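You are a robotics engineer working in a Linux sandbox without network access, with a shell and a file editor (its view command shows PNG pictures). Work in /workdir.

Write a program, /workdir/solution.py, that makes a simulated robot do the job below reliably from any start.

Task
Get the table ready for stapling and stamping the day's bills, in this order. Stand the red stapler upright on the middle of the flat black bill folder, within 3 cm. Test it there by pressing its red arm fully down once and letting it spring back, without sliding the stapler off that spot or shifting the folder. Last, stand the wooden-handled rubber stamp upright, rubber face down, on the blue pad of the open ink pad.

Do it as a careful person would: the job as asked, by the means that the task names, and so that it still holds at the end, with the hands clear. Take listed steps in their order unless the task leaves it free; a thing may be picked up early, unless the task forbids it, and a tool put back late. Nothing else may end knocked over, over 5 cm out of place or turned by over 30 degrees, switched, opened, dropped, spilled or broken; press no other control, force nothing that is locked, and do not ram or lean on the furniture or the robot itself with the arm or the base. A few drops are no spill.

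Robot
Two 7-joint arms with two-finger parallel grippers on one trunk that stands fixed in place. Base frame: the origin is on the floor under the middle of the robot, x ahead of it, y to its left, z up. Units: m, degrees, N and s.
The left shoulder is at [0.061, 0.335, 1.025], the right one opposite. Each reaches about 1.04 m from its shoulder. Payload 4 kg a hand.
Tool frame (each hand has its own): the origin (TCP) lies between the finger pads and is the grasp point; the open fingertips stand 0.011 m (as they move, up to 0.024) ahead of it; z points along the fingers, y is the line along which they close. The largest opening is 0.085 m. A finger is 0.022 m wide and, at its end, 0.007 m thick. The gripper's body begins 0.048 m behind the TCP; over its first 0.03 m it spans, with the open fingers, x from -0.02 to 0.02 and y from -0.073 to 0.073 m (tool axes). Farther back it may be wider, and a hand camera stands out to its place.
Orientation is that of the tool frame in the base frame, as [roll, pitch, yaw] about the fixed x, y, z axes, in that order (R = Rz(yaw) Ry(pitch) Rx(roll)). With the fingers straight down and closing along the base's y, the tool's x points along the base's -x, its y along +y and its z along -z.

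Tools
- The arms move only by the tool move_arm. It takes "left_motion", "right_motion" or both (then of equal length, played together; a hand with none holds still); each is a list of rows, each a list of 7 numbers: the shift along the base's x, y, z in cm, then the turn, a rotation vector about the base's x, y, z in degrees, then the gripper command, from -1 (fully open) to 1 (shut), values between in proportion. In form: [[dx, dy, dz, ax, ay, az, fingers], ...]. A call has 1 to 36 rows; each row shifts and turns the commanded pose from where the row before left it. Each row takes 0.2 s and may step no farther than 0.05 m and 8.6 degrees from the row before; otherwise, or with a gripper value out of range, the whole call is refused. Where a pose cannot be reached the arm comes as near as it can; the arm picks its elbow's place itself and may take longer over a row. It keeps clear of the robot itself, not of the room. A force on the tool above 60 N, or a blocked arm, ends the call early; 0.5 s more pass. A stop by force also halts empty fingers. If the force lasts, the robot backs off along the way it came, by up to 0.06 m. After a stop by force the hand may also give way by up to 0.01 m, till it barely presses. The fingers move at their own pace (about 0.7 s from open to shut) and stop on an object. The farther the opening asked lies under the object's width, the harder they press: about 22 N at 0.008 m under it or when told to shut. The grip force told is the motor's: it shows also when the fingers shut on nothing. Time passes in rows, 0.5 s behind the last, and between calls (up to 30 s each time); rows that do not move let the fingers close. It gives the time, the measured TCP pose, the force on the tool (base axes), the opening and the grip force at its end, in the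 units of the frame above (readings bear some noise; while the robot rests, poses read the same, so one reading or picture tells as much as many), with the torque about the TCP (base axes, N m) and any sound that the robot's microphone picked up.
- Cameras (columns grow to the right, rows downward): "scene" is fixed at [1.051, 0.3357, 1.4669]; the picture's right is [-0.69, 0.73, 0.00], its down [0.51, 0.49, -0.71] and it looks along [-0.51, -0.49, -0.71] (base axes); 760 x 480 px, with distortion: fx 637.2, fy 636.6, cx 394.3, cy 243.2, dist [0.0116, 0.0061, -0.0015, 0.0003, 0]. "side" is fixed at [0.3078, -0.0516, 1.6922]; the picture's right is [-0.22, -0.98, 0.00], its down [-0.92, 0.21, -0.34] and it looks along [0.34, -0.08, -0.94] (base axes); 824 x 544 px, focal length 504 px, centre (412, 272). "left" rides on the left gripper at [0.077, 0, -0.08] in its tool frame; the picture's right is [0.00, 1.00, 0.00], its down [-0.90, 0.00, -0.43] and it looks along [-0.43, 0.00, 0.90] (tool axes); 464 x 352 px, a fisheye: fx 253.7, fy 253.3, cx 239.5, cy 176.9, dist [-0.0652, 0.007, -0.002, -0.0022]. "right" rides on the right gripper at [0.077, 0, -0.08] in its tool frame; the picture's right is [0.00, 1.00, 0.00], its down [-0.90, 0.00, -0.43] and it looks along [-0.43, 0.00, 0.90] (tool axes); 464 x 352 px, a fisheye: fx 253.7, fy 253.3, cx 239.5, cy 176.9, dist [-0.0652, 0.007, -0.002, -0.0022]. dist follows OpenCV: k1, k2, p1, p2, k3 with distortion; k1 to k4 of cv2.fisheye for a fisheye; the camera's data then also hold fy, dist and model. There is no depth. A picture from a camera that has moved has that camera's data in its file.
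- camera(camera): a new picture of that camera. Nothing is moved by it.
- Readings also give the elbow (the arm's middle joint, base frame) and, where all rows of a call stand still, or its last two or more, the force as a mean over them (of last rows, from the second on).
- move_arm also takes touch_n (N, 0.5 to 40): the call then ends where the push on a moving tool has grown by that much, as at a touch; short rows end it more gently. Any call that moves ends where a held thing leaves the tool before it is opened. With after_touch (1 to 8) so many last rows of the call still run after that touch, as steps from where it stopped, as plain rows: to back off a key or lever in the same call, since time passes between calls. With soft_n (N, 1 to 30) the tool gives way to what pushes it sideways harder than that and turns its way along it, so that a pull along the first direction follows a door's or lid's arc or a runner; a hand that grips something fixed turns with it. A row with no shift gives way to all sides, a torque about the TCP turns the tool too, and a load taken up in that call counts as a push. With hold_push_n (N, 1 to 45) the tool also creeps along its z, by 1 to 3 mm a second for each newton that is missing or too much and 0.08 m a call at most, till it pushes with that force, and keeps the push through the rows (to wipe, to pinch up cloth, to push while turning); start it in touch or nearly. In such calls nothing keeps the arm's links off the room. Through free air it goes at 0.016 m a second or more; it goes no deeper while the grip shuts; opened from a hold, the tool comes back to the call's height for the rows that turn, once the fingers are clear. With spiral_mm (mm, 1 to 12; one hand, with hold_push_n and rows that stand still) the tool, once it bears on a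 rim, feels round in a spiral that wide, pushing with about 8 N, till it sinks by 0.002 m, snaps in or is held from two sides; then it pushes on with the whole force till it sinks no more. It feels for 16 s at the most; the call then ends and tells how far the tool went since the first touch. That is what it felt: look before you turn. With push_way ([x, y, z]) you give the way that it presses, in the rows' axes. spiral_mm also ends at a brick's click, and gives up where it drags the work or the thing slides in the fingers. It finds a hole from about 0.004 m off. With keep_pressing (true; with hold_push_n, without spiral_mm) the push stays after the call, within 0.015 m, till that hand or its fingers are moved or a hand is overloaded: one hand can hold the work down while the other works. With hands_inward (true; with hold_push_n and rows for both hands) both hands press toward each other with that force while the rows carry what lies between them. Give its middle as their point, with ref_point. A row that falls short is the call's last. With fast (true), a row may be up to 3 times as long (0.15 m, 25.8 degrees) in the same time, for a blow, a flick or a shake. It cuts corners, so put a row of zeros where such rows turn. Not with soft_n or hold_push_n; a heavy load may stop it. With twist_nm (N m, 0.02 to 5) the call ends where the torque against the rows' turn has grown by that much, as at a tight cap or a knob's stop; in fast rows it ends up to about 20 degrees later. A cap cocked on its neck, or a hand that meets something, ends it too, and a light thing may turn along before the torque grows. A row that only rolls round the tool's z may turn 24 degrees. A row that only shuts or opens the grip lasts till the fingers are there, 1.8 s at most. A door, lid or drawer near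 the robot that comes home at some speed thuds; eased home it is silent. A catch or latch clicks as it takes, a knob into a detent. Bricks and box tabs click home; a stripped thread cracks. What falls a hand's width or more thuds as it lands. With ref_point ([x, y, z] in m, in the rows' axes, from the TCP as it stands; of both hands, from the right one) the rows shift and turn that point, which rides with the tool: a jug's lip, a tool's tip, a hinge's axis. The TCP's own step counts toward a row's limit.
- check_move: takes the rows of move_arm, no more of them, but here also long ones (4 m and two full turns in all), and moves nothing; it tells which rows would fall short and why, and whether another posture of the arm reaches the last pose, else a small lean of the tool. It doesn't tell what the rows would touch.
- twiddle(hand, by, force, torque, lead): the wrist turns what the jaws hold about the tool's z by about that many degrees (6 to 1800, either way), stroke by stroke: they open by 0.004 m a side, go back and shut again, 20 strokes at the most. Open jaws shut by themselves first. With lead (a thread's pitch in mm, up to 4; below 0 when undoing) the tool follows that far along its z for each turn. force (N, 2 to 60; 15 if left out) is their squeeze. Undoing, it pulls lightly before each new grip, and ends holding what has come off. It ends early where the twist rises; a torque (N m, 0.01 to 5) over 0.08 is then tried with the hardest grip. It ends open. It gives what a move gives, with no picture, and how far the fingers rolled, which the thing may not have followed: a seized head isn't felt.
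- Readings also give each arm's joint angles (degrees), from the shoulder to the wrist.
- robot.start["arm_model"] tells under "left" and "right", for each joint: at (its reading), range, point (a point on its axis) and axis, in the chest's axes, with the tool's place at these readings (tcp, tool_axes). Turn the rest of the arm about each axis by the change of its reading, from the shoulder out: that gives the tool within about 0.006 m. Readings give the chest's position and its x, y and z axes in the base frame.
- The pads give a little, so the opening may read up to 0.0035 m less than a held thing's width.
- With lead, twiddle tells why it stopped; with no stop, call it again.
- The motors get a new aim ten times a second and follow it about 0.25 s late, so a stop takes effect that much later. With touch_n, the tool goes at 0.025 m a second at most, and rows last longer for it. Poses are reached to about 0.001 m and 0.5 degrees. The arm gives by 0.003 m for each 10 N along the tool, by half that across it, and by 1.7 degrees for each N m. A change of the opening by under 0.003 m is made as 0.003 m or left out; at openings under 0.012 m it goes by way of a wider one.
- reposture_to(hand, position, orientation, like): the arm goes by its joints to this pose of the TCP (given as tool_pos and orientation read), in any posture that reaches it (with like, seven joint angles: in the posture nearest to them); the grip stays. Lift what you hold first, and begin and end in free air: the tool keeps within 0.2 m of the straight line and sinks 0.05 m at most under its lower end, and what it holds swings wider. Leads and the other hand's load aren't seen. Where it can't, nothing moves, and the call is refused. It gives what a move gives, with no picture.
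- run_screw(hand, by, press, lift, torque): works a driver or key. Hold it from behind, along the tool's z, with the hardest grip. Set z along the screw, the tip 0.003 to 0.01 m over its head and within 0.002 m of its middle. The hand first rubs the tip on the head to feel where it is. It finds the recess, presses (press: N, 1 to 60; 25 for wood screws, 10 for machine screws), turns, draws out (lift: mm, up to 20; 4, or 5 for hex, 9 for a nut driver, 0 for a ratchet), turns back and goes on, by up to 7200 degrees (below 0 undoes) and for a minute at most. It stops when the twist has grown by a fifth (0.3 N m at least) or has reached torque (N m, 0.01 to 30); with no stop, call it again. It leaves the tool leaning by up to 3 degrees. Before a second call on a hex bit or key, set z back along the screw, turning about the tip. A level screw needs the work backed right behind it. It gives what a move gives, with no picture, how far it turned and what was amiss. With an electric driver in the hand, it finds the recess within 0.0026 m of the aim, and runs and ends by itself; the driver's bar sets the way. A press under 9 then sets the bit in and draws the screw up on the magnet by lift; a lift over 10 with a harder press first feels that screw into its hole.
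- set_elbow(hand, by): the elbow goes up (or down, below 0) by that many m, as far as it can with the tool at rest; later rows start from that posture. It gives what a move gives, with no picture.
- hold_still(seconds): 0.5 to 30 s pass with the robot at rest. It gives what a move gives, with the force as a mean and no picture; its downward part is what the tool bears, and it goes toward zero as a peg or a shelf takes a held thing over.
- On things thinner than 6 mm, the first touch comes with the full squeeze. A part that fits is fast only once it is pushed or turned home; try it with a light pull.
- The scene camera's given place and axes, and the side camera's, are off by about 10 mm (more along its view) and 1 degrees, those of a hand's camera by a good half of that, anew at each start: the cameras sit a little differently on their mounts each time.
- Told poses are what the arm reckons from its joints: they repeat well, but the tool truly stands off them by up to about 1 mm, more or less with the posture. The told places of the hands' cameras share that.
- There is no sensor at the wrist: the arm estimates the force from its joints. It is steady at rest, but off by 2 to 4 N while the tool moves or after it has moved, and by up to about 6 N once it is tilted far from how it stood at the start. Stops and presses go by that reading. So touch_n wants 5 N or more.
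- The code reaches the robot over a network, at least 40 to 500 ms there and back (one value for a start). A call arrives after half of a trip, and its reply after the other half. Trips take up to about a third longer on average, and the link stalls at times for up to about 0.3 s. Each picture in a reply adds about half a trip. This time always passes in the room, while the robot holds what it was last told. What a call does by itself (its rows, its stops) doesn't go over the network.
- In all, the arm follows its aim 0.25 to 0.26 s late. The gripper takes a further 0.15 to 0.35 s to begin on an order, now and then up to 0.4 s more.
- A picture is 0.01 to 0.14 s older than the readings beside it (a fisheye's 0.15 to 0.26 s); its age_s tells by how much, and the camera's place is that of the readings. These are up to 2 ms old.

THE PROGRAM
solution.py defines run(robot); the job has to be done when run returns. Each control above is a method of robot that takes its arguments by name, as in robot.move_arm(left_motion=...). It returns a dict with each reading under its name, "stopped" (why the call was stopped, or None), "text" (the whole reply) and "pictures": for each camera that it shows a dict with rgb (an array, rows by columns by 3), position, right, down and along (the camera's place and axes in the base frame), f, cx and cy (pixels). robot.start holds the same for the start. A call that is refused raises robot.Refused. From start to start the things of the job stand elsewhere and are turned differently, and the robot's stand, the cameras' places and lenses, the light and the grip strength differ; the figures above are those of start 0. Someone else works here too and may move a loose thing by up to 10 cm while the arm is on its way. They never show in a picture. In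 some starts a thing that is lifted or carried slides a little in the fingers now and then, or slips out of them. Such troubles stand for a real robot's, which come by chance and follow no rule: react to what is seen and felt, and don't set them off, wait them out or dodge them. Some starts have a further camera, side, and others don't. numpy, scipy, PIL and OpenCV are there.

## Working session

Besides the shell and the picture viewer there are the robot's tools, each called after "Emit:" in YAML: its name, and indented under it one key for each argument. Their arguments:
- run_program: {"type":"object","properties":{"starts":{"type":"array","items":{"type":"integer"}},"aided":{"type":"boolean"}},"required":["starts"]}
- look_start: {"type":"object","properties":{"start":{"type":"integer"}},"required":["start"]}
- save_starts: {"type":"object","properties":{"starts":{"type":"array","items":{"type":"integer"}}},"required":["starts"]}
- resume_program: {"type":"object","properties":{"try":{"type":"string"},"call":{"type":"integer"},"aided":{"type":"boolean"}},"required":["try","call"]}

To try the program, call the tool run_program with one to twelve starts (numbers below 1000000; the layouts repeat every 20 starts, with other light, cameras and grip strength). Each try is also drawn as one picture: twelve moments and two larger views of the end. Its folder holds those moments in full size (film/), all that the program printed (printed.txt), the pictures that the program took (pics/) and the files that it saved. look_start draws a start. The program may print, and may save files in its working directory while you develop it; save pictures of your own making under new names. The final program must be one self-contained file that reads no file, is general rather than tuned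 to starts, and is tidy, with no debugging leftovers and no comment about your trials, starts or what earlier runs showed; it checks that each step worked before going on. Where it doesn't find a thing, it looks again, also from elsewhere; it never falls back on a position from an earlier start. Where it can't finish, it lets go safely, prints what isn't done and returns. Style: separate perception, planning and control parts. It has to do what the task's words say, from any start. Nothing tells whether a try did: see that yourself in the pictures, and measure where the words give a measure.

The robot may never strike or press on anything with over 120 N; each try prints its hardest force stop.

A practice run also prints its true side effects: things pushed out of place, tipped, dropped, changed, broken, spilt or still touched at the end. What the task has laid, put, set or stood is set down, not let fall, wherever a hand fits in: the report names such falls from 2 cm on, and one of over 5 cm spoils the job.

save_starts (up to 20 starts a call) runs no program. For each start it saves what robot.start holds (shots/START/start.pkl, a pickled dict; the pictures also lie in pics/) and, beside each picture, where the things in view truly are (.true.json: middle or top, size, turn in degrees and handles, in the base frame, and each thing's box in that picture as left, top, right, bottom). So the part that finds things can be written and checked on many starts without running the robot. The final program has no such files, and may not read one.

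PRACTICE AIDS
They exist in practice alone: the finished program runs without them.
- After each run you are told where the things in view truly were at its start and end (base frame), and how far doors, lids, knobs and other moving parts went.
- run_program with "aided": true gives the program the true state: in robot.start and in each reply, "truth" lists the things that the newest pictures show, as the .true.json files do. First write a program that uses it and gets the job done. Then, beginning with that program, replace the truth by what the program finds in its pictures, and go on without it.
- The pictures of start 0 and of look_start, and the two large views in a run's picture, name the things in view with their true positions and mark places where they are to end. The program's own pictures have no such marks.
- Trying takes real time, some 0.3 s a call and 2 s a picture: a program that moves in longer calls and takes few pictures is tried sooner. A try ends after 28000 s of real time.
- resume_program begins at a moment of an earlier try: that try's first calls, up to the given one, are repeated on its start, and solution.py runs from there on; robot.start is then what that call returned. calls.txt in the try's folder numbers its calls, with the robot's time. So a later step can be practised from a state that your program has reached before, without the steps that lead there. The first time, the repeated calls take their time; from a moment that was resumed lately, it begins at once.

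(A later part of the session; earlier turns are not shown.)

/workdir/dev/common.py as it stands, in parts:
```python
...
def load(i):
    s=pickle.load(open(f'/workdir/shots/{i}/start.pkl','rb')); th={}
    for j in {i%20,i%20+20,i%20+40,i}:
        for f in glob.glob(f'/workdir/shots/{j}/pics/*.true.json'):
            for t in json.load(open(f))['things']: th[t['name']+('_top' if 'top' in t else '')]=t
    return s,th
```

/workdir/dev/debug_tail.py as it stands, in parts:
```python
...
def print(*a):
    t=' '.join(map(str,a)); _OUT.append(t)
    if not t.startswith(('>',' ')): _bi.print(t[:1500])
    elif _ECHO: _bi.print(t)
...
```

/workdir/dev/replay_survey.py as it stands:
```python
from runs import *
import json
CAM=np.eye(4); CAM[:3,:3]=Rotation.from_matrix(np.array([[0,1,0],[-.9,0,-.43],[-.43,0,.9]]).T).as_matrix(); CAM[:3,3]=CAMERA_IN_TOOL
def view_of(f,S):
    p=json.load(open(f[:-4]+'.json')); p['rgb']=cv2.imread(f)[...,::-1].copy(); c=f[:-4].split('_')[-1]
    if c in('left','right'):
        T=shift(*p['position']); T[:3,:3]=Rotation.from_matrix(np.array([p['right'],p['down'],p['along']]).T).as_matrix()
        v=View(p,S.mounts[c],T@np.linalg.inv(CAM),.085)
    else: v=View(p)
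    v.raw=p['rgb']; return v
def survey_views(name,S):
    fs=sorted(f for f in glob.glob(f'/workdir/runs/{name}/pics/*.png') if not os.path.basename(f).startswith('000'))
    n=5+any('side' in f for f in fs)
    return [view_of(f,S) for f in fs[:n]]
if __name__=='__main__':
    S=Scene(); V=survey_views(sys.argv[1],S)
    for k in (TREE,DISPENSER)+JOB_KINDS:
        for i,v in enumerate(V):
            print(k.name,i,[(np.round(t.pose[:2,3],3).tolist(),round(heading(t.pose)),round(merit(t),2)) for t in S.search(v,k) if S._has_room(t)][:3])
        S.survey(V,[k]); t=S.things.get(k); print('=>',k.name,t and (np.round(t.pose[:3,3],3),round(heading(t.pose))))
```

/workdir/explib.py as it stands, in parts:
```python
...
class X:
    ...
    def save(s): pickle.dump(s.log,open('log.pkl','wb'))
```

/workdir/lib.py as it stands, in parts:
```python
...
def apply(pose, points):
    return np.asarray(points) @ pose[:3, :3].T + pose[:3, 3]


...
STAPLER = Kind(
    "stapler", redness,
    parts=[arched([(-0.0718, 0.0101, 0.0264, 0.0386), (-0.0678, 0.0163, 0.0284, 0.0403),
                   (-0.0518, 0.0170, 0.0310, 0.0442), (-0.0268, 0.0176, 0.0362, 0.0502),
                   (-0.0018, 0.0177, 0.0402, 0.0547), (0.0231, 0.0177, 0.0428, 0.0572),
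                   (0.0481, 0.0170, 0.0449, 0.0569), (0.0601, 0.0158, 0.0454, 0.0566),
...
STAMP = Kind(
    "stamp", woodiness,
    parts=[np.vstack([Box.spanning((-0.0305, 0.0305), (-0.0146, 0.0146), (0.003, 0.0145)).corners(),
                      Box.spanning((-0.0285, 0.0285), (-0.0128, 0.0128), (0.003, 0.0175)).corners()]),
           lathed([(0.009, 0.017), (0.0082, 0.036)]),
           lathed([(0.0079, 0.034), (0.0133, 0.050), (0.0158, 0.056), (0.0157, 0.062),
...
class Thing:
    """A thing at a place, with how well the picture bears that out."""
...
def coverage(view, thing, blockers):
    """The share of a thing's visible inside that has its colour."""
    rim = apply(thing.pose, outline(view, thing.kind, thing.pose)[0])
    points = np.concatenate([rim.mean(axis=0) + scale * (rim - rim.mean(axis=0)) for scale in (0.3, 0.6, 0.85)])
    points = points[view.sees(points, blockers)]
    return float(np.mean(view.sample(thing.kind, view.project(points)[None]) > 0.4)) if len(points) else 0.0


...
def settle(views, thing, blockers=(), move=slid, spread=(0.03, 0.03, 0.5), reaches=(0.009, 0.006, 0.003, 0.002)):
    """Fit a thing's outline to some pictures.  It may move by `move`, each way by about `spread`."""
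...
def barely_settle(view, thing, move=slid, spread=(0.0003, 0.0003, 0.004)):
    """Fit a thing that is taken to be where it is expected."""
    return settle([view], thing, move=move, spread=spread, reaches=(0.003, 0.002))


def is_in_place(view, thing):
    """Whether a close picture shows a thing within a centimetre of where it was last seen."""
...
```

View /workdir/runs/031_start206/film.png

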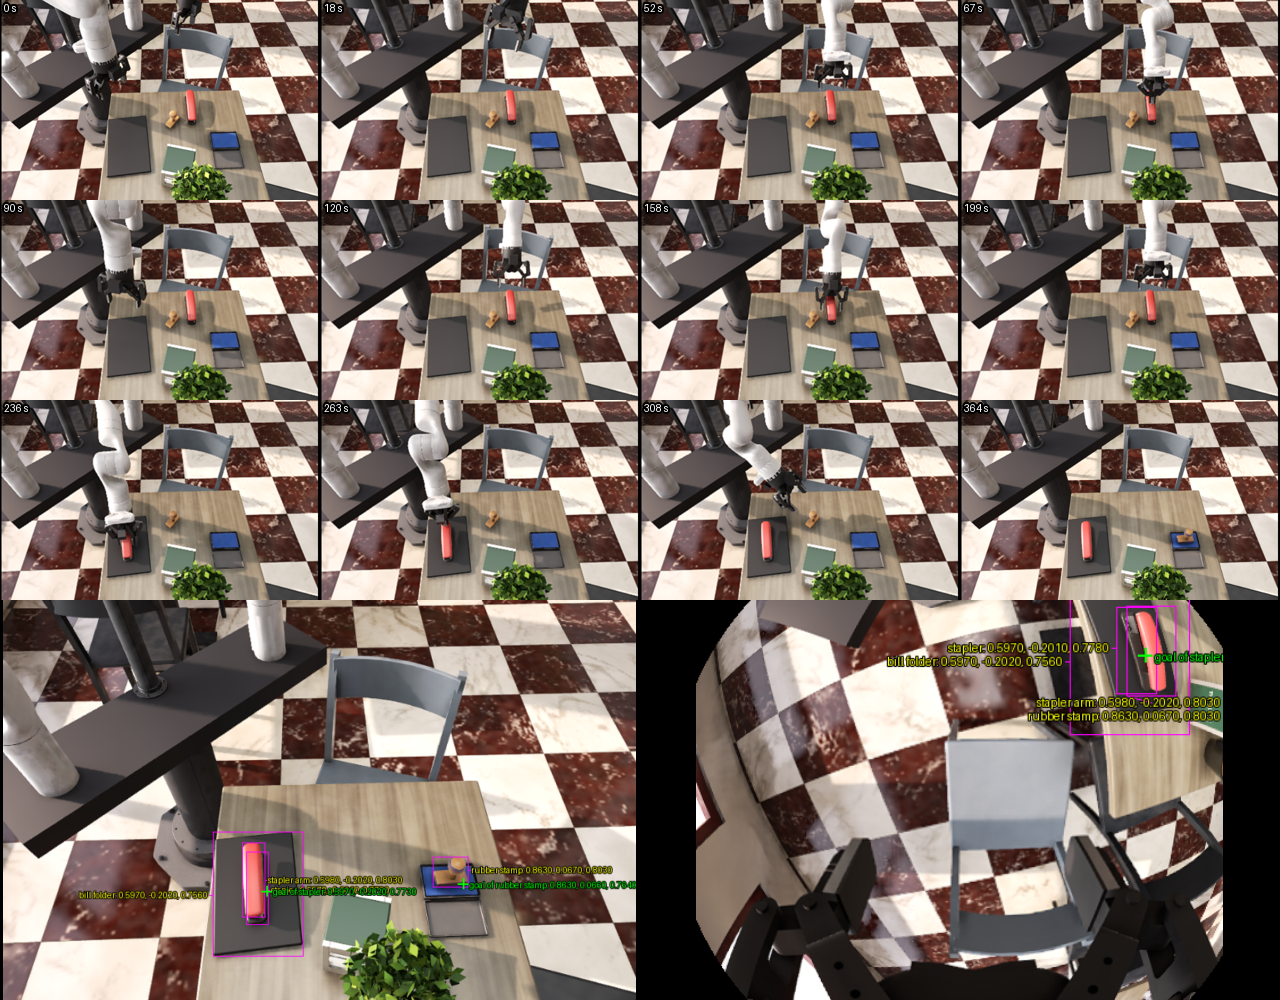

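View /workdir/runs/031_start208/film.png

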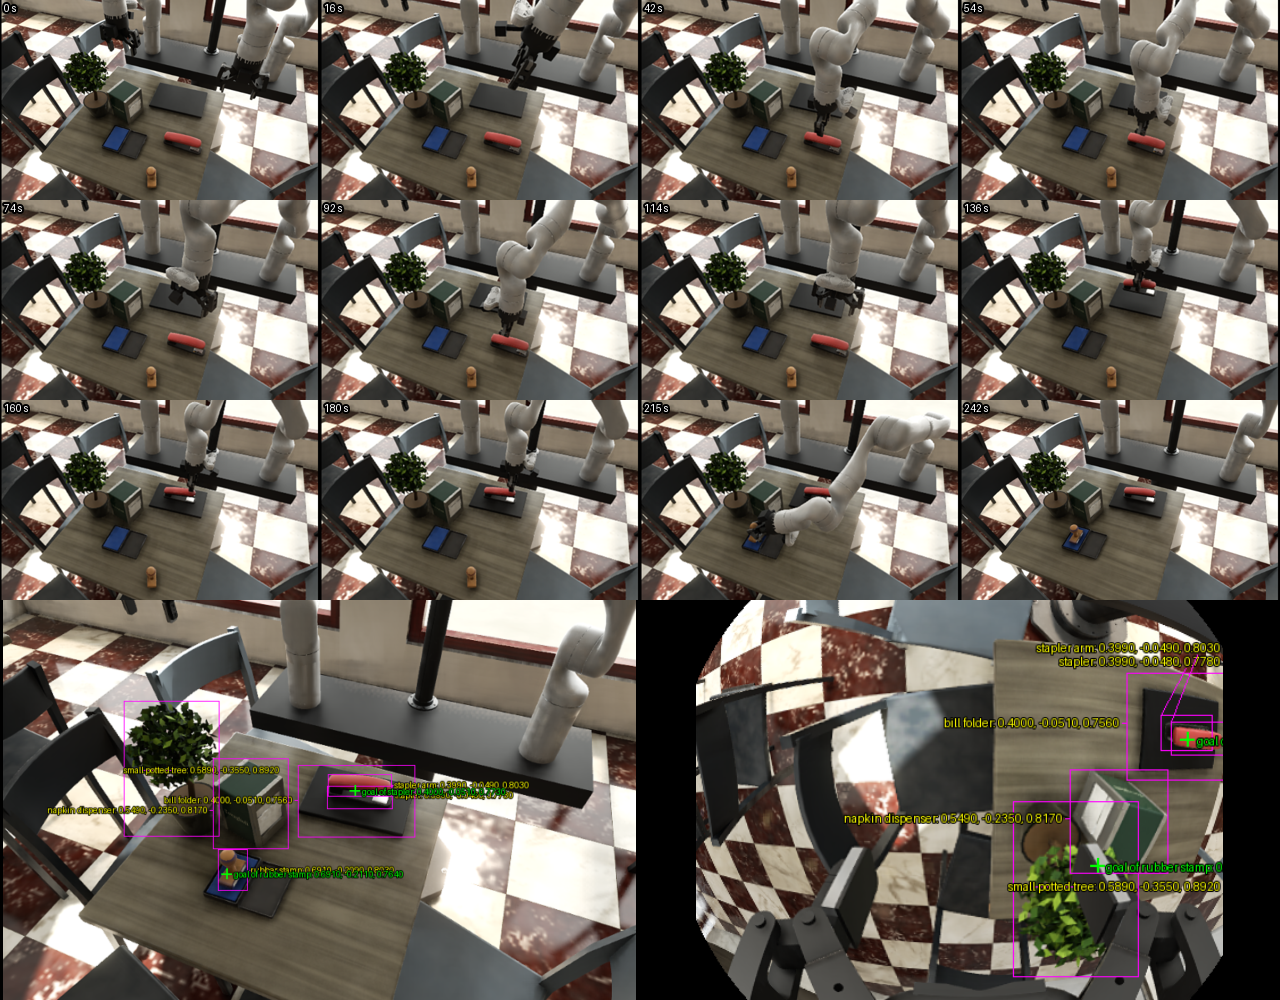

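View /workdir/runs/031_start202/film.png

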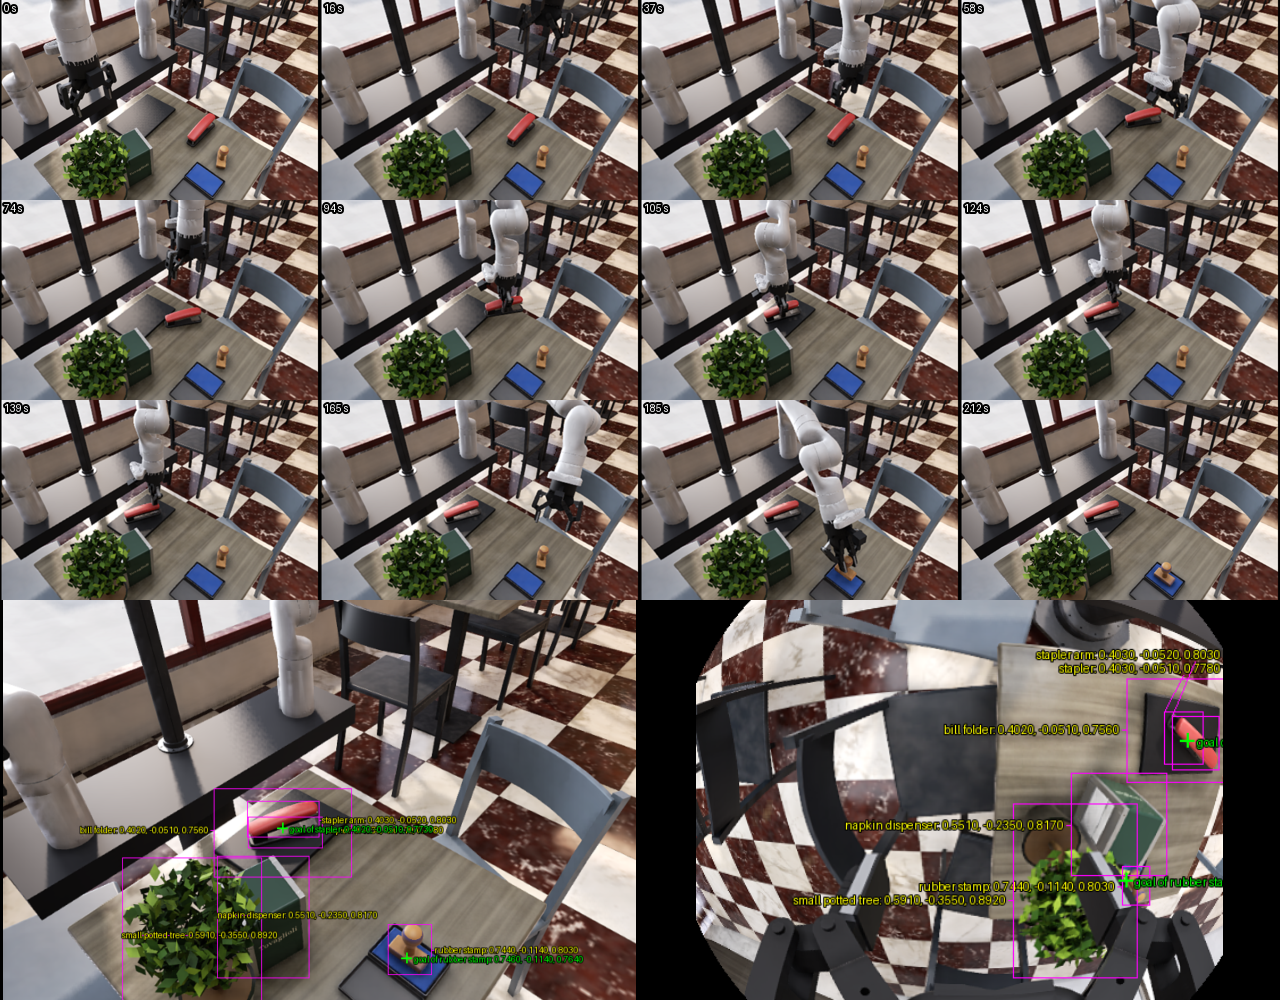

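View /workdir/runs/031_start219/film.png

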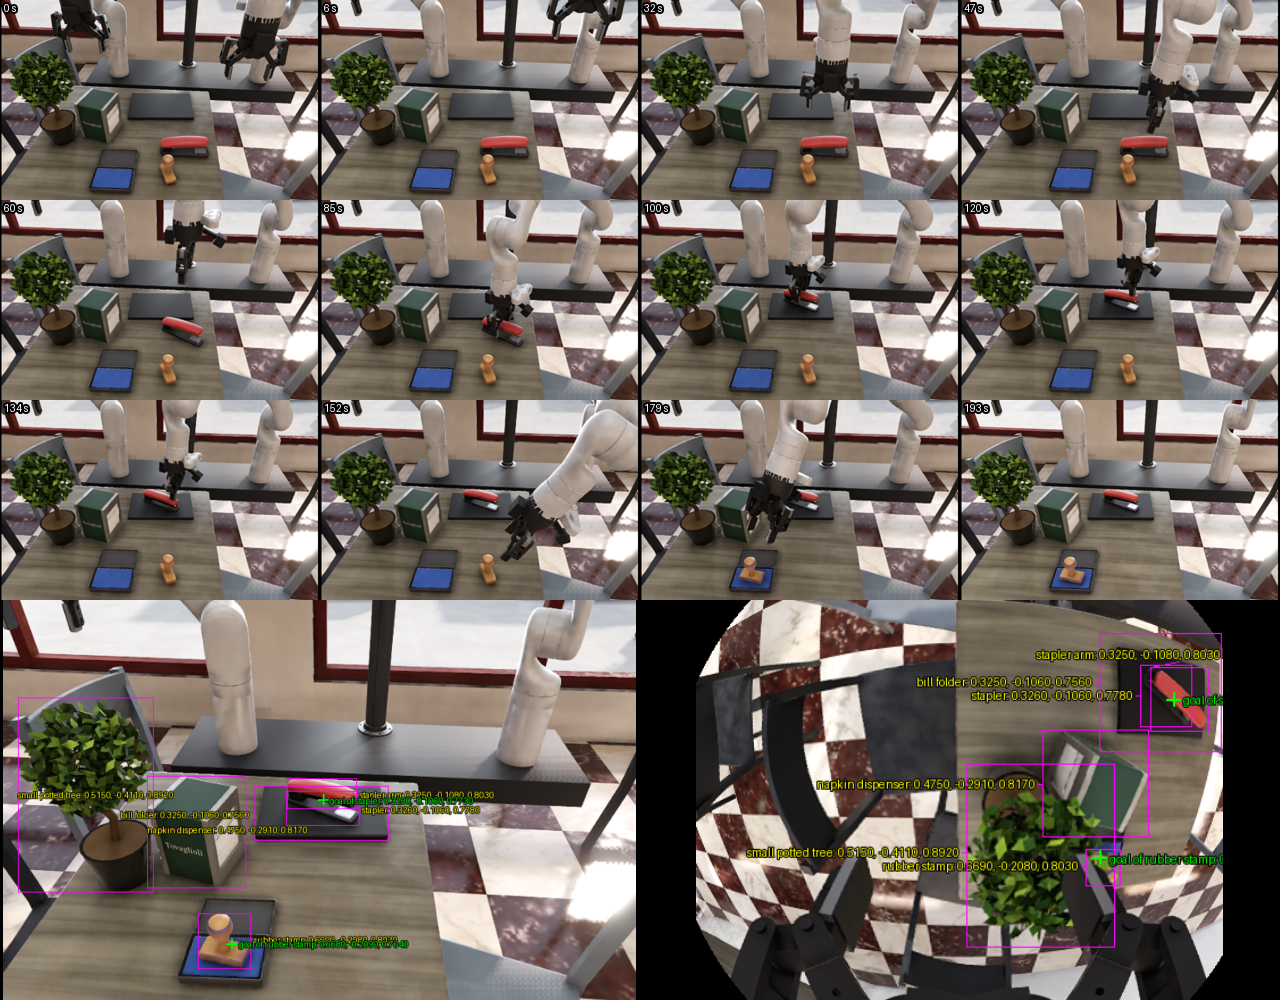

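```bash
cd /workdir && ls runs/031_start206/pics | grep png | tr '\n' ' '; echo; head -100 runs/031_start206/calls.txt | paste - - - - ; cat runs/031_start206/pics/003_left.json; echo; cat dev/replay_views.py; cat dev/common.py; cat dev/test_inplace2.py; cat dev/inplace_data.py
```

```text
000_left.png 000_right.png 000_scene.png 000_side.png 003_left.png 004_right.png 007_scene.png 008_side.png 010_left.png 013_left.png 016_left.png 018_left.png 021_left.png 024_left.png 029_left.png 038_left.png 040_left.png 043_left.png 046_left.png 048_left.png 051_left.png 056_left.png 061_left.png 063_left.png 066_left.png 068_left.png 071_left.png 076_left.png 080_left.png 083_left.png 086_left.png 088_left.png 091_left.png 095_left.png 099_left.png 103_left.png 112_left.png 113_left.png 116_left.png 143_left.png 146_left.png 148_left.png 151_left.png 155_left.png 158_left.png 161_left.png 169_left.png 172_left.png 173_left.png 175_left.png 177_left.png 
1 2.1 s move_arm	2 4.3 s move_arm	3 4.6 s camera	4 5.1 s camera
5 8.5 s move_arm	6 8.8 s camera	7 9.3 s camera	8 12.5 s move_arm
9 12.8 s camera	10 17.6 s move_arm	11 17.9 s camera	12 34.1 s move_arm
13 34.5 s camera	14 37.8 s move_arm	15 38.1 s camera	16 43.0 s move_arm
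17 43.3 s camera	18 51.6 s move_arm	19 51.9 s camera	20 54.8 s move_arm
21 56.2 s move_arm	22 61.2 s move_arm	23 61.5 s camera	24 63.8 s move_arm
25 65.7 s move_arm	26 66.8 s set_elbow	27 68.8 s move_arm	28 71.4 s move_arm
29 73.0 s move_arm	30 73.3 s camera	31 76.6 s move_arm	32 76.9 s camera
33 82.4 s move_arm	34 82.7 s camera	35 90.0 s move_arm	36 90.4 s camera
37 94.5 s move_arm	38 94.8 s camera	39 103.4 s move_arm	40 103.7 s camera
41 106.4 s move_arm	42 107.9 s move_arm	43 112.7 s move_arm	44 113.0 s camera
45 115.5 s set_elbow	46 118.1 s move_arm	47 119.5 s move_arm	48 119.8 s camera
49 124.5 s move_arm	50 124.8 s camera	51 135.9 s move_arm	52 136.2 s camera
53 140.2 s move_arm	54 140.5 s camera	55 149.0 s move_arm	56 149.3 s camera
57 151.8 s move_arm	58 153.2 s move_arm	59 158.0 s move_arm	60 158.3 s camera
61 159.6 s set_elbow	62 162.2 s move_arm	63 163.8 s move_arm	64 164.2 s camera
65 168.9 s move_arm	66 169.3 s camera	67 180.2 s move_arm	68 180.5 s camera
69 184.3 s move_arm	70 184.7 s camera	71 198.7 s move_arm	72 198.9 s camera
73 201.9 s move_arm	74 203.4 s move_arm	75 208.2 s move_arm	76 208.4 s camera
77 210.7 s move_arm	78 213.3 s move_arm	79 213.6 s camera	80 223.2 s move_arm
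81 228.4 s move_arm	82 228.7 s camera	83 230.3 s move_arm	84 233.3 s move_arm
85 236.2 s move_arm	86 237.7 s move_arm	87 239.1 s move_arm	88 241.7 s move_arm
89 243.3 s move_arm	90 243.7 s camera	91 245.6 s camera	92 248.9 s move_arm
93 249.2 s camera	94 252.4 s move_arm	95 256.9 s move_arm	96 258.3 s move_arm
97 259.7 s move_arm	98 261.1 s move_arm	99 262.5 s move_arm	100 263.9 s move_arm
{"position": [0.4069, 0.2475, 1.1997], "right": [-0.0004, 1.0, -0.0007], "down": [0.9025, 0.0008, 0.4306], "along": [0.4306, -0.0004, -0.9025], "f": 253.7, "cx": 239.5, "cy": 176.9, "fy": 253.3, "dist": [-0.0652, 0.007, -0.002, -0.0022], "model": "fisheye", "age_s": 0.238}
"""Feed the hand pictures of a run to Scene.update, as the run did, and print the errors."""
from runs import *
import time
def err(t,th):
    x=th.get(NAME[t.kind]); c=np.array(x.get('centre',x.get('top'))); zc={STAPLER:.016,STAMP:.039,FOLDER:.006,PAD:.014}.get(t.kind,0); d=(apply(t.pose,[0,0,zc])-c)*1e3
    return f"{t.kind.name[:7]}({d[0]:.0f},{d[1]:.0f},{d[2]:.0f}/{wrap(heading(t.pose)-x['yaw']-180*(t.kind is STAPLER),t.kind.period):.0f}) f{t.fit:.2f} v{len(t.views)}"
def replay(name,last=999,out=print):
    S=Scene(); txt=open(f'/workdir/runs/{name}/debug.txt').read()
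    used={int(n) for n in re.findall(r'#(\d+) camera \w+\n    update',txt)}
    i0=txt.rindex('survey',0,txt.index('> place_stapler'))
    for k in KINDS:
        m=re.findall(k.name+r'@\((.*?),(.*?),(.*?)\) h(\S+)',txt[:txt.index('> place_stapler')])
        if m: x,y,z,h=map(float,m[-1]); S.things[k]=Thing(k,shift(x,y,z)@turn('z',h))
    for i,c,v,th,hold in views_of(name):
        if hold or i>last: break
        if i in used:
            v.mount=S.mounts[c]; t=time.time(); r=S.update(v,c)
            out(f'{name} #{i} {time.time()-t:.1f}s',np.round(np.r_[v.mount[:3]*1e3,np.degrees(v.mount[3:])],1).tolist(),'  '.join('GONE '+k.name if x is False else err(S.things[k],th) for k,x in r.items() if x is not None))
    return S
if __name__=='__main__':
    for n in sys.argv[1:]: replay(n)
import pickle,json,glob,numpy as np
def load(i):
    s=pickle.load(open(f'/workdir/shots/{i}/start.pkl','rb')); th={}
    for j in {i%20,i%20+20,i%20+40,i}:
        for f in glob.glob(f'/workdir/shots/{j}/pics/*.true.json'):
            for t in json.load(open(f))['things']: th[t['name']+('_top' if 'top' in t else '')]=t
    return s,th
from runs import *
import time
data=pickle.load(open('/workdir/my/inplace.pkl','rb'))
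def new(view, thing):
    if barely_settle(view, thing).fit > 0.6:
        return True
    near = settle([view], thing, reaches=(0.006, 0.003, 0.002))
    slid_along = [settle([view], Thing(thing.kind, thing.pose @ shift(x=along))) for along in np.arange(-4, 5) * 0.018]
    elsewhere = any(other.fit > near.fit + 0.1 and apart(other.pose, thing.pose) > 0.012 for other in slid_along)
    return near.fit > 0.35 and apart(near.pose, thing.pose) < 0.01 and not elsewhere
np.set_printoptions(precision=2,suppress=True,linewidth=150)
kn0=sys.argv[1]; kind=STAPLER if kn0=='stapler' else STAMP
rows=[]; t0=time.time()
for name,i,kn,v,pose,off in data:
    if kn!=kn0: continue
    if off>.005: print(name,i,'off %.0f'%(off*1e3),is_in_place(v,Thing(kind,pose)),new(v,Thing(kind,pose))); continue
    S=[(0,0),(.004,0),(0,.004),(-.004,-.004)]+([(s,0) for s in(-.05,-.03,-.02,.02,.03,.05,.07)] if kind is STAPLER else [(.02,0)])
    rows.append([(is_in_place(v,t),new(v,t)) for t in (Thing(kind,pose@shift(*s)) for s in S)])
rows=np.array(rows,float); print(kn0,len(rows),S,time.time()-t0); print('old',rows[:,:,0].mean(0)); print('new',rows[:,:,1].mean(0))
from runs import *
data=[]
for d in sorted(glob.glob('/workdir/runs/0*_start*')):
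    name=os.path.basename(d)
    if int(name[:3])<14 or not os.path.exists(d+'/log.pkl') or not os.path.exists(d+'/debug.txt'): continue
    txt=open(d+'/debug.txt').read()
    hits=[m for m in re.finditer(r"touch_n': 6.0\}.*\n  #(\d+) camera (left|right)\n(?!    )(.*)",txt)]
    if not hits: continue
    try: V={i:(v,th) for i,c,v,th,hold in views_of(name)}
    except Exception as e: print(name,'skip',repr(e)[:60]); continue
    for m in hits:
        before=txt[:m.start()]
        kind=STAPLER if re.findall(r"> pick_up \['(\w+)'",before)[-1]=='stapler' else STAMP
        v,th=V[int(m.group(1))]
        x,y,z,h,tilt=map(float,re.findall(kind.name+r'@\((.*?),(.*?),(.*?)\) h(\S+) tilt(\d+)',before)[-1])
        if tilt>5 or NAME[kind] not in th: continue
        mt=np.array(eval(re.findall(r'camera '+m.group(2)+r'\n    update \S+ mount(\[.*\])',before)[-1])); v.mount=np.r_[mt[:3]/1e3,np.radians(mt[3:])]
        pose=shift(x,y,z)@turn('z',h); off=apart(pose,truth_pose(th,kind)); v._colours={}
        data.append((name,int(m.group(1)),kind.name,v,pose,off))
print(len(data),sum(d[2]=='stapler' for d in data),sum(d[5]>.01 for d in data))
pickle.dump(data,open('/workdir/my/inplace.pkl','wb'))
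```

```bash
cd /workdir && python3 -c "
from PIL import Image, ImageDraw
ns=['024','029','040','043','048','051','056','071','076','091','095','099']
W=Image.new('RGB',(464*4,352*3))
for i,n in enumerate(ns):
    im=Image.open(f'runs/031_start206/pics/{n}_left.png').convert('RGB'); ImageDraw.Draw(im).text((4,4),n,fill=(255,255,0)); W.paste(im,(464*(i%4),352*(i//4)))
W.save('my/false206.png')"; cat dev/runs.py; cat dev/replay161.py; cat dev/r161b.py
```

```text
import sys,glob,pickle,os,re; sys.path[:0]=['/workdir','/workdir/dev']
from lib import *
KINDS=JOB_KINDS+(TREE,DISPENSER)
cv2.setNumThreads(1)
NAME={STAPLER:'stapler',FOLDER:'bill folder',STAMP:'rubber stamp',PAD:'ink pad_top',TREE:'small potted tree',DISPENSER:'napkin dispenser'}
def tool(s,h):
    T=shift(*s[h+'_tool_pos']); T[:3,:3]=Rotation.from_euler('xyz',s[h+'_orientation'],degrees=True).as_matrix(); return T
def load_run(name):
    d=f'/workdir/runs/{name}'; L=pickle.load(open(d+'/log.pkl','rb'))
    files=sorted(f for f in glob.glob(d+'/pics/*.png') if not os.path.basename(f).startswith('000_')); k=0
    for m,kw,r in L:
        for c,p in r['pictures'].items():
            if m=='start': f=f'{d}/pics/000_{c}.png'
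            else: f=files[k]; k+=1; assert f.endswith(c+'.png'),(f,c)
            p['rgb']=cv2.imread(f)[...,::-1].copy(); p['file']=f
    return L
def truth_pose(th,k):
    t=th[NAME[k]]; c=t.get('centre',t.get('top')); z=t['foot_top_z'][0] if k in(STAPLER,STAMP) else .75
    return shift(c[0],c[1],z)@turn('z',t['yaw']+(180 if k is STAPLER else 0))
def views_of(name):
    """(index, camera, View, truth dict, holding)"""
    L=load_run(name); th={}; last=L[0][2]; txt=open(f'/workdir/runs/{name}/debug.txt').read(); mounts={}
    for cam,mt in re.findall(r'camera (left|right)\n(?:    in hand.*\n)?    update \S+ mount(\[.*\])',txt):
        m=np.array(eval(mt)); mounts[cam]=np.r_[m[:3]/1e3,np.radians(m[3:])]
    for i,(m,kw,r) in enumerate(L):
        for x in r.get('truth') or []: th[x['name']+('_top' if 'top' in x else '')]=x
        if 'left_tool_pos' in r: last=r
        for c,p in r['pictures'].items():
            hand=c in('left','right')
            v=View(p,mounts.get(c),tool(last,c) if hand else None,last[c+'_width'] if hand else .085); v.raw=p['rgb']
            yield i,c,v,dict(th),hand and last[c+'_grasp_force']>5
def overlay(v,things,scale=2,img=None,blockers=lambda k:()):
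    im=np.ascontiguousarray(v.raw[...,::-1] if img is None else img); im=cv2.resize(im,None,fx=scale,fy=scale,interpolation=cv2.INTER_CUBIC)
    for k,T in things:
        pts,_=outline(v,k,T); P=apply(T,pts); seen=v.sees(P,blockers(k))
        for p,s in zip(v.project(P),seen): cv2.circle(im,tuple(int(x) for x in (p+.5)*scale),1,(0,255,0) if s else (255,0,255),-1)
    return im
def grey(c): return cv2.cvtColor(np.uint8(np.clip(c*127+64,0,255)),cv2.COLOR_GRAY2BGR)
def sheet(ims,cols,out='/workdir/my/m.png'):
    H=max(i.shape[0] for i in ims);W=max(i.shape[1] for i in ims)
    ims=[cv2.copyMakeBorder(i,0,H-i.shape[0],0,W-i.shape[1],0) for i in ims]
    while len(ims)%cols: ims.append(ims[0]*0)
    cv2.imwrite(out,np.vstack([np.hstack(ims[k:k+cols]) for k in range(0,len(ims),cols)]))
def label(im,t): cv2.putText(im,t,(5,18),0,.55,(0,255,255),2); return im
from replay_survey import *
import time,lib,collections
class Fake:
    def __init__(s,st): s.start=st
def setup(run='027_start161',start=161):
    j=Job(Fake(pickle.load(open(f'/workdir/shots/{start}/start.pkl','rb')))); P=j.planner; S=j.scene
    st=[]
    for h in j.hands:
        top=raised(h.pose,SAFE_HEIGHT); path=path_through([h.pose,h.arm.drawn_in(top,1.5*max(0,.03-h.arm.slack(top)))])
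        st.append(State(h.arm,path[-1],h.arm.follow(h.state.joints,path)[0]))
    st[1]=P.park(st[1]).end; hd=[]
    for x,y in OVERVIEW_POINTS[:2]:
        st[0]=P.overview(st[0],np.array([x,y,.75]),hd[-1:]).end; hd.append(heading(st[0].pose))
    V=survey_views(run,S); S.survey(V,(TREE,DISPENSER)+JOB_KINDS)
    return j,P,S,st,V
if __name__=='__main__':
    j,P,S,st,V=setup(); print(np.round(st[0].pose[:3,3],3),np.round(V[-1].tool[:3,3],3),swing(st[0].pose,V[-1].tool),np.degrees(st[0].joints).round())
    C=collections.Counter()
    for n in('travel','straight','lift','delivery','carry'):
        def wrapf(f,n=n):
            def g(*a,**k):
                r=f(*a,**k); C[n,bool(r)]+=1; return r
            return g
        setattr(P,n,wrapf(getattr(P,n)))
    for grips in GRIP_SETS[STAPLER]:
        t=time.time(); g,ap=P.transfer(st,STAPLER,grips,P.goals(STAPLER,FOLDER)); print(g and g.cost,round(time.time()-t,1),dict(C)); C.clear()
    print([len(x) for x in j.waypoints(STAPLER,FOLDER)])
from replay161 import *
j,P,S,st,V=setup(); np.set_printoptions(precision=3,suppress=True,linewidth=170)
print('limits',np.degrees(st[0].arm.limits).T.round()); print([np.degrees(s.joints).round() for s in st], [np.round(h.start if 0 else h.reading[h.side+'_joint angles']) for h in j.hands])
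tr=P.travel
def travel(state,end,*a,**k):
    r=tr(state,end,*a,**k); print('travel',state.arm.side,'head %.0f'%heading(end),'z',end[:3,2],r and np.degrees(r.end.joints).round()); return r
P.travel=travel
ca=P.carry; why=collections.Counter()
def carry(state,kind,held,goal):
    underside = Thing(kind, goal).corners()[:, 2].min()
    end = shift(z=TABLE_HEIGHT + CARRY_HEIGHTS[kind] - underside) @ goal @ np.linalg.inv(held)
    turns = ([state.pose, between(state.pose, end, 0.5, long_way), end] for long_way in (False, True))
    k=[bool(state.arm.follow(state.joints, path_through(keys))) for keys in turns]
    r=ca(state,kind,held,goal); why[tuple(k),bool(r)]+=1; return r
P.carry=carry
P.transfer(st,STAPLER,GRIP_SETS[STAPLER][0],P.goals(STAPLER,FOLDER)); print(why)
P.travel=tr
for s in st:
    t=time.time(); g,ap=P.transfer([s],STAPLER,GRIP_SETS[STAPLER][0],P.goals(STAPLER,FOLDER)); print(s.arm.side,g and g.cost,time.time()-t)
```

View /workdir/my/false206.png

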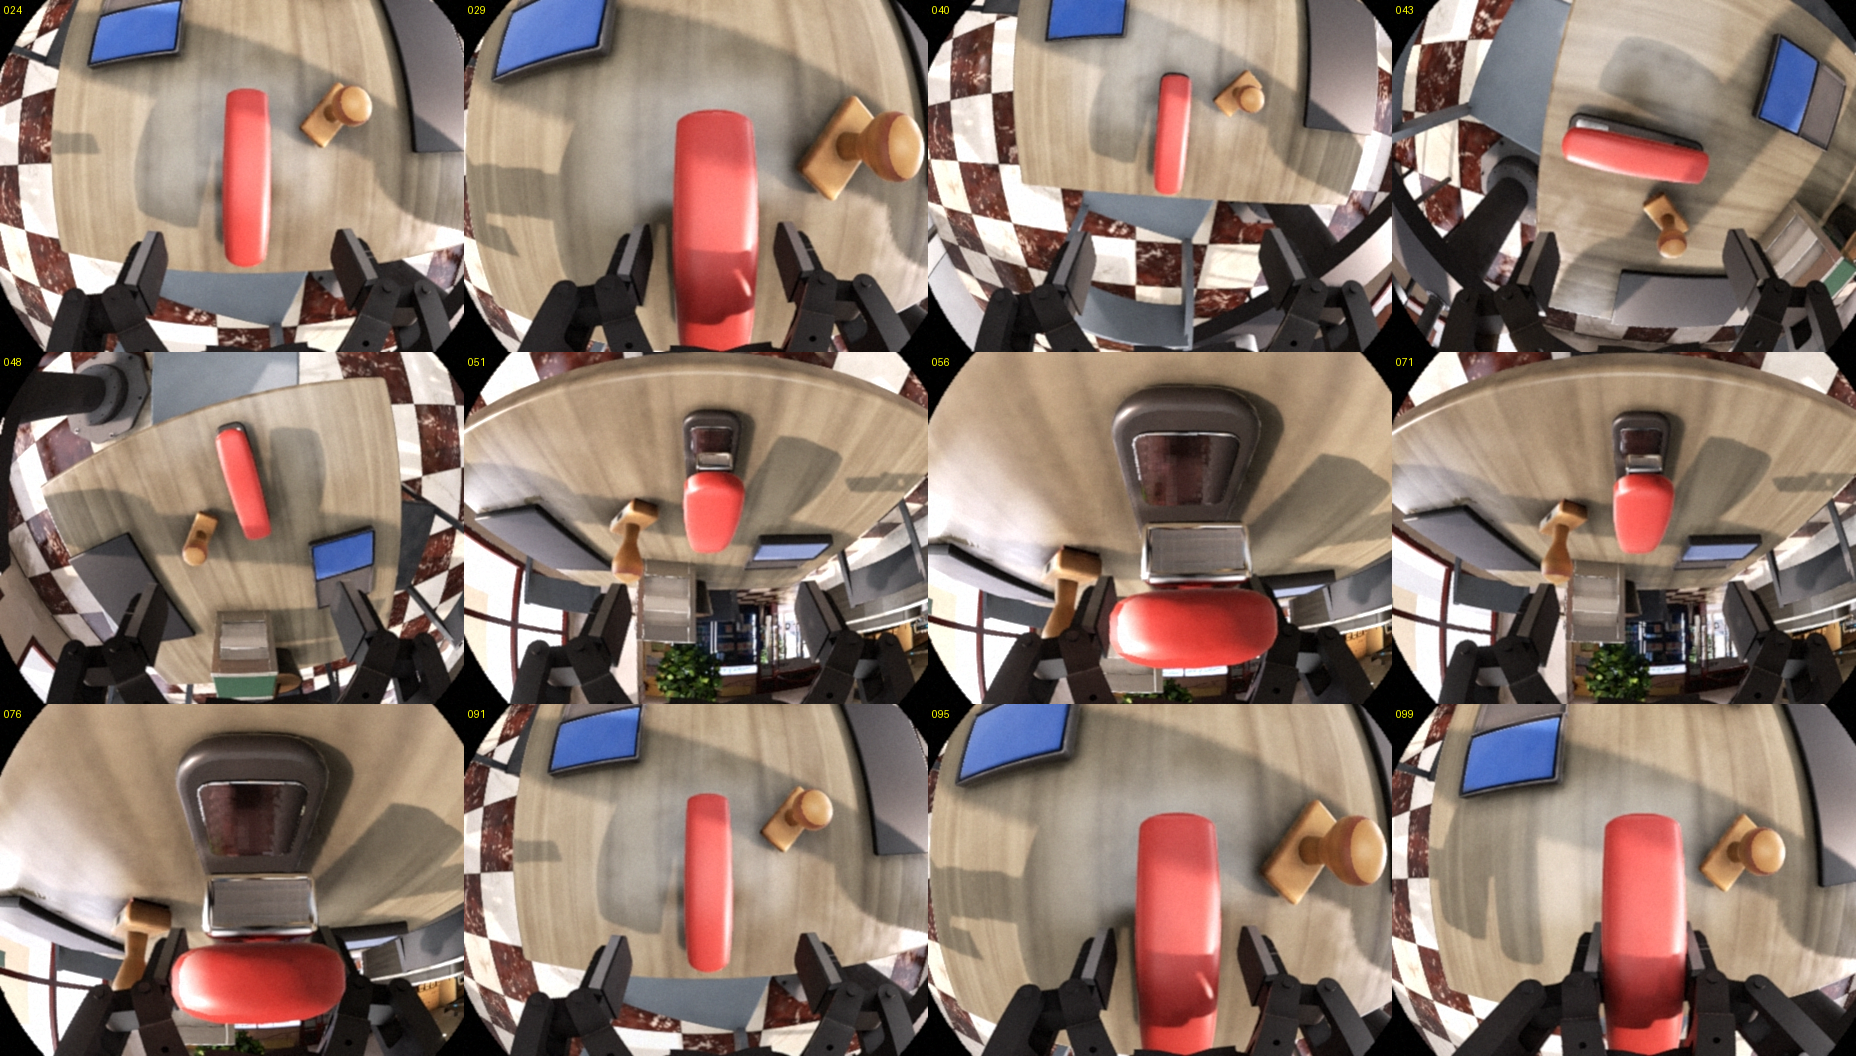

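```bash
cd /workdir/dev && export OMP_NUM_THREADS=1 OPENBLAS_NUM_THREADS=1 && cat > inplace_angle.py <<'EOF'
from runs import *
import collections,json
data=pickle.load(open('/workdir/my/inplace.pkl','rb'))
G=collections.defaultdict(list)
for name,i,kn,v,pose,off in data:
    if off>.005: continue
    kind=STAPLER if kn=='stapler' else STAMP
    T=np.linalg.inv(pose)@v.tool; e=apply(np.linalg.inv(pose),v.eye)
    dip=round(np.degrees(np.arcsin(-T[2,0]))/10)*10      # camera side dips by this
    t=Thing(kind,pose)
    G[kn,('nose' if e[0]>0 else 'tail') if kind is STAPLER else '',dip].append((barely_settle(v,t).fit,settle([v],t,reaches=(.006,.003,.002)).fit,is_in_place(v,t),coverage(v,t,())))
for k in sorted(G):
    a=np.array(G[k]); print(k,len(a),'tight',a[:,0].min().round(2),np.median(a[:,0]).round(2),'loose',a[:,1].min().round(2),np.median(a[:,1]).round(2),'ok',a[:,2].mean().round(2),'cover',a[:,3].min().round(2))
EOF
python3 inplace_angle.py; cat mock_job.py
```

```text
"""The whole job on a kinematic mock-up with perfect-ish senses: finds dead ends of the planner."""
import sys,time,io,contextlib,pickle,glob,types; sys.path[:0]=['.','dev']
from test_detect import *
import lib
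STARTS=sorted(int(f.split('/')[1]) for f in glob.glob('shots/*/start.pkl'))
LAY={}
for n in STARTS:
    if n<60:
        for k in KINDS:
            th=load(n)[1]
            if NAME[k] in th: LAY.setdefault(n%20,{}).setdefault(k,truth(th,k))
for L_ in LAY.values(): L_.setdefault(TREE,L_[DISPENSER]@np.linalg.inv(LAY[0][DISPENSER])@LAY[0][TREE])
class Fake:
    def __init__(s,st): s.start=st
def ik(arm,joints,path):
    lim=arm.limits; arm.limits=lim+np.radians([-5,5])
    try: r=arm.follow(joints,path)
    finally: arm.limits=lim
    return r and r[0]
class H(Hand):
    def init(s,w): s.w=w; s._pose=Hand.pose.fget(s); s._j=np.radians(s.reading[s.side+'_joint angles'])
    pose=property(lambda s:s._pose); state=property(lambda s:State(s.arm,s._pose,s._j)); opening=property(lambda s:s.asked_opening)
    def follow(s,path):
        j=ik(s.arm,s._j,path)
        if j is None: raise Setback('mock: fell short')
        s._j,s._pose=j,path[-1]
    def feel_toward(s,end,stride,force=6): s.follow(path_through([s.pose,end])); return False
    def lower_onto(s,place):
        s.follow(path_through([s.pose,place])); k,held=s.w.job.load; T=place@held; s.w.true[k]=shift(*T[:3,3])@turn('z',heading(T))
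    def set_opening(s,o): s.asked_opening=o
    def holds(s,k): return True
    def view(s,m): return types.SimpleNamespace(tool=s.pose,mount=m)
    def raise_elbow(s): pass
    def unwind_shoulder(s):
        if abs(s._j[0])>np.pi/2:
            s._j=np.radians(EASY_POSTURE); p=s.arm.forward(s._j)[0]; s._pose=raised(s._pose,SAFE_HEIGHT+.08); s._j=ik(s.arm,s._j,path_through([p,s._pose]))
    def press_stapler(s,st,touch): s.follow(path_through([s.pose,touch,backed(touch)])); return 1.0
lib.is_in_place=lambda v,t:True
def one(seed):
    rng=np.random.default_rng(seed); lay=seed%20 if seed%3 else int(rng.choice([1,6,11,14,7,0,5])); st=int(rng.choice(STARTS))
    w=types.SimpleNamespace(true=dict(LAY[lay])); j=Job(Fake(pickle.load(open(f'shots/{st}/start.pkl','rb')))); w.job=j; S=j.scene
    for h in j.hands: h.__class__=H; h.init(w)
    j.fixed_views=lambda:[]; looks=[0]; move_at=rng.choice([-1,4,5])
    def survey(views,kinds,tipped=False):
        for k in kinds:
            s=.005 if k.crisp else .01
            S.things[k]=Thing(k,slid(w.true[k],rng.normal(size=3)*[s,s,.03 if k.crisp else .1])); S._surveyed.append(S.things[k].pose[:3,3].copy())
    def update(view,side,held=None,tipped=()):
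        looks[0]+=1
        if looks[0]==move_at and held is None:
            foot=load_balls(STAPLER,np.eye(4))
            for _ in range(200):
                d=rng.uniform(.03,.1); a=rng.uniform(0,2*np.pi); T=slid(w.true[STAPLER],np.r_[d*np.cos(a),d*np.sin(a),np.radians(rng.uniform(-25,25))])
                if clearance(T,foot,S.boxes(without=(STAPLER,)))>.012: w.true[STAPLER]=T; break
        out={}
        for k in S.things:
            out[k]=None; eye=apply(view.tool,CAMERA_IN_TOOL); ray=w.true[k][:3,3]-eye
            if k is held or not k.crisp or np.linalg.norm(ray)>.38 or unit(ray)@(view.tool[:3,:3]@[-.43,0,.9])<.8: continue
            t=S.things[k]; new=slid(w.true[k],rng.normal(size=3)*[.001,.001,.01])
            if apart(t.pose,new)>.02 or t not in S._placings: t=S.things[k]=Thing(k,new,fit=.9); S._placings.append(t)
            t.pose=new; t.views.append(view); out[k]=True
            if k is PAD: S._toward_lid=3*w.true[PAD][:3,1]
        return out
    S.survey,S.update,S.find_in_hand=survey,update,lambda v,k,e:Thing(k,e)
    buf=io.StringIO(); t=time.time()
    with contextlib.redirect_stdout(buf): j.run()
    txt=buf.getvalue().strip().replace('\n',' | '); print(seed,'layout',lay,'start',st,'moved' if move_at>0 else '','%.0fs'%(time.time()-t),txt[:420],flush=True)
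if __name__=='__main__':
    Pool(2).map(one,range(int(sys.argv[1]),int(sys.argv[2])),1)Traceback (most recent call last):
  File "/workdir/dev/inplace_angle.py", line 3, in <module>
    data=pickle.load(open('/workdir/my/inplace.pkl','rb'))
                     ~~~~^^^^^^^^^^^^^^^^^^^^^^^^^^^^^^^^
FileNotFoundError: [Errno 2] No such file or directory: '/workdir/my/inplace.pkl'
```

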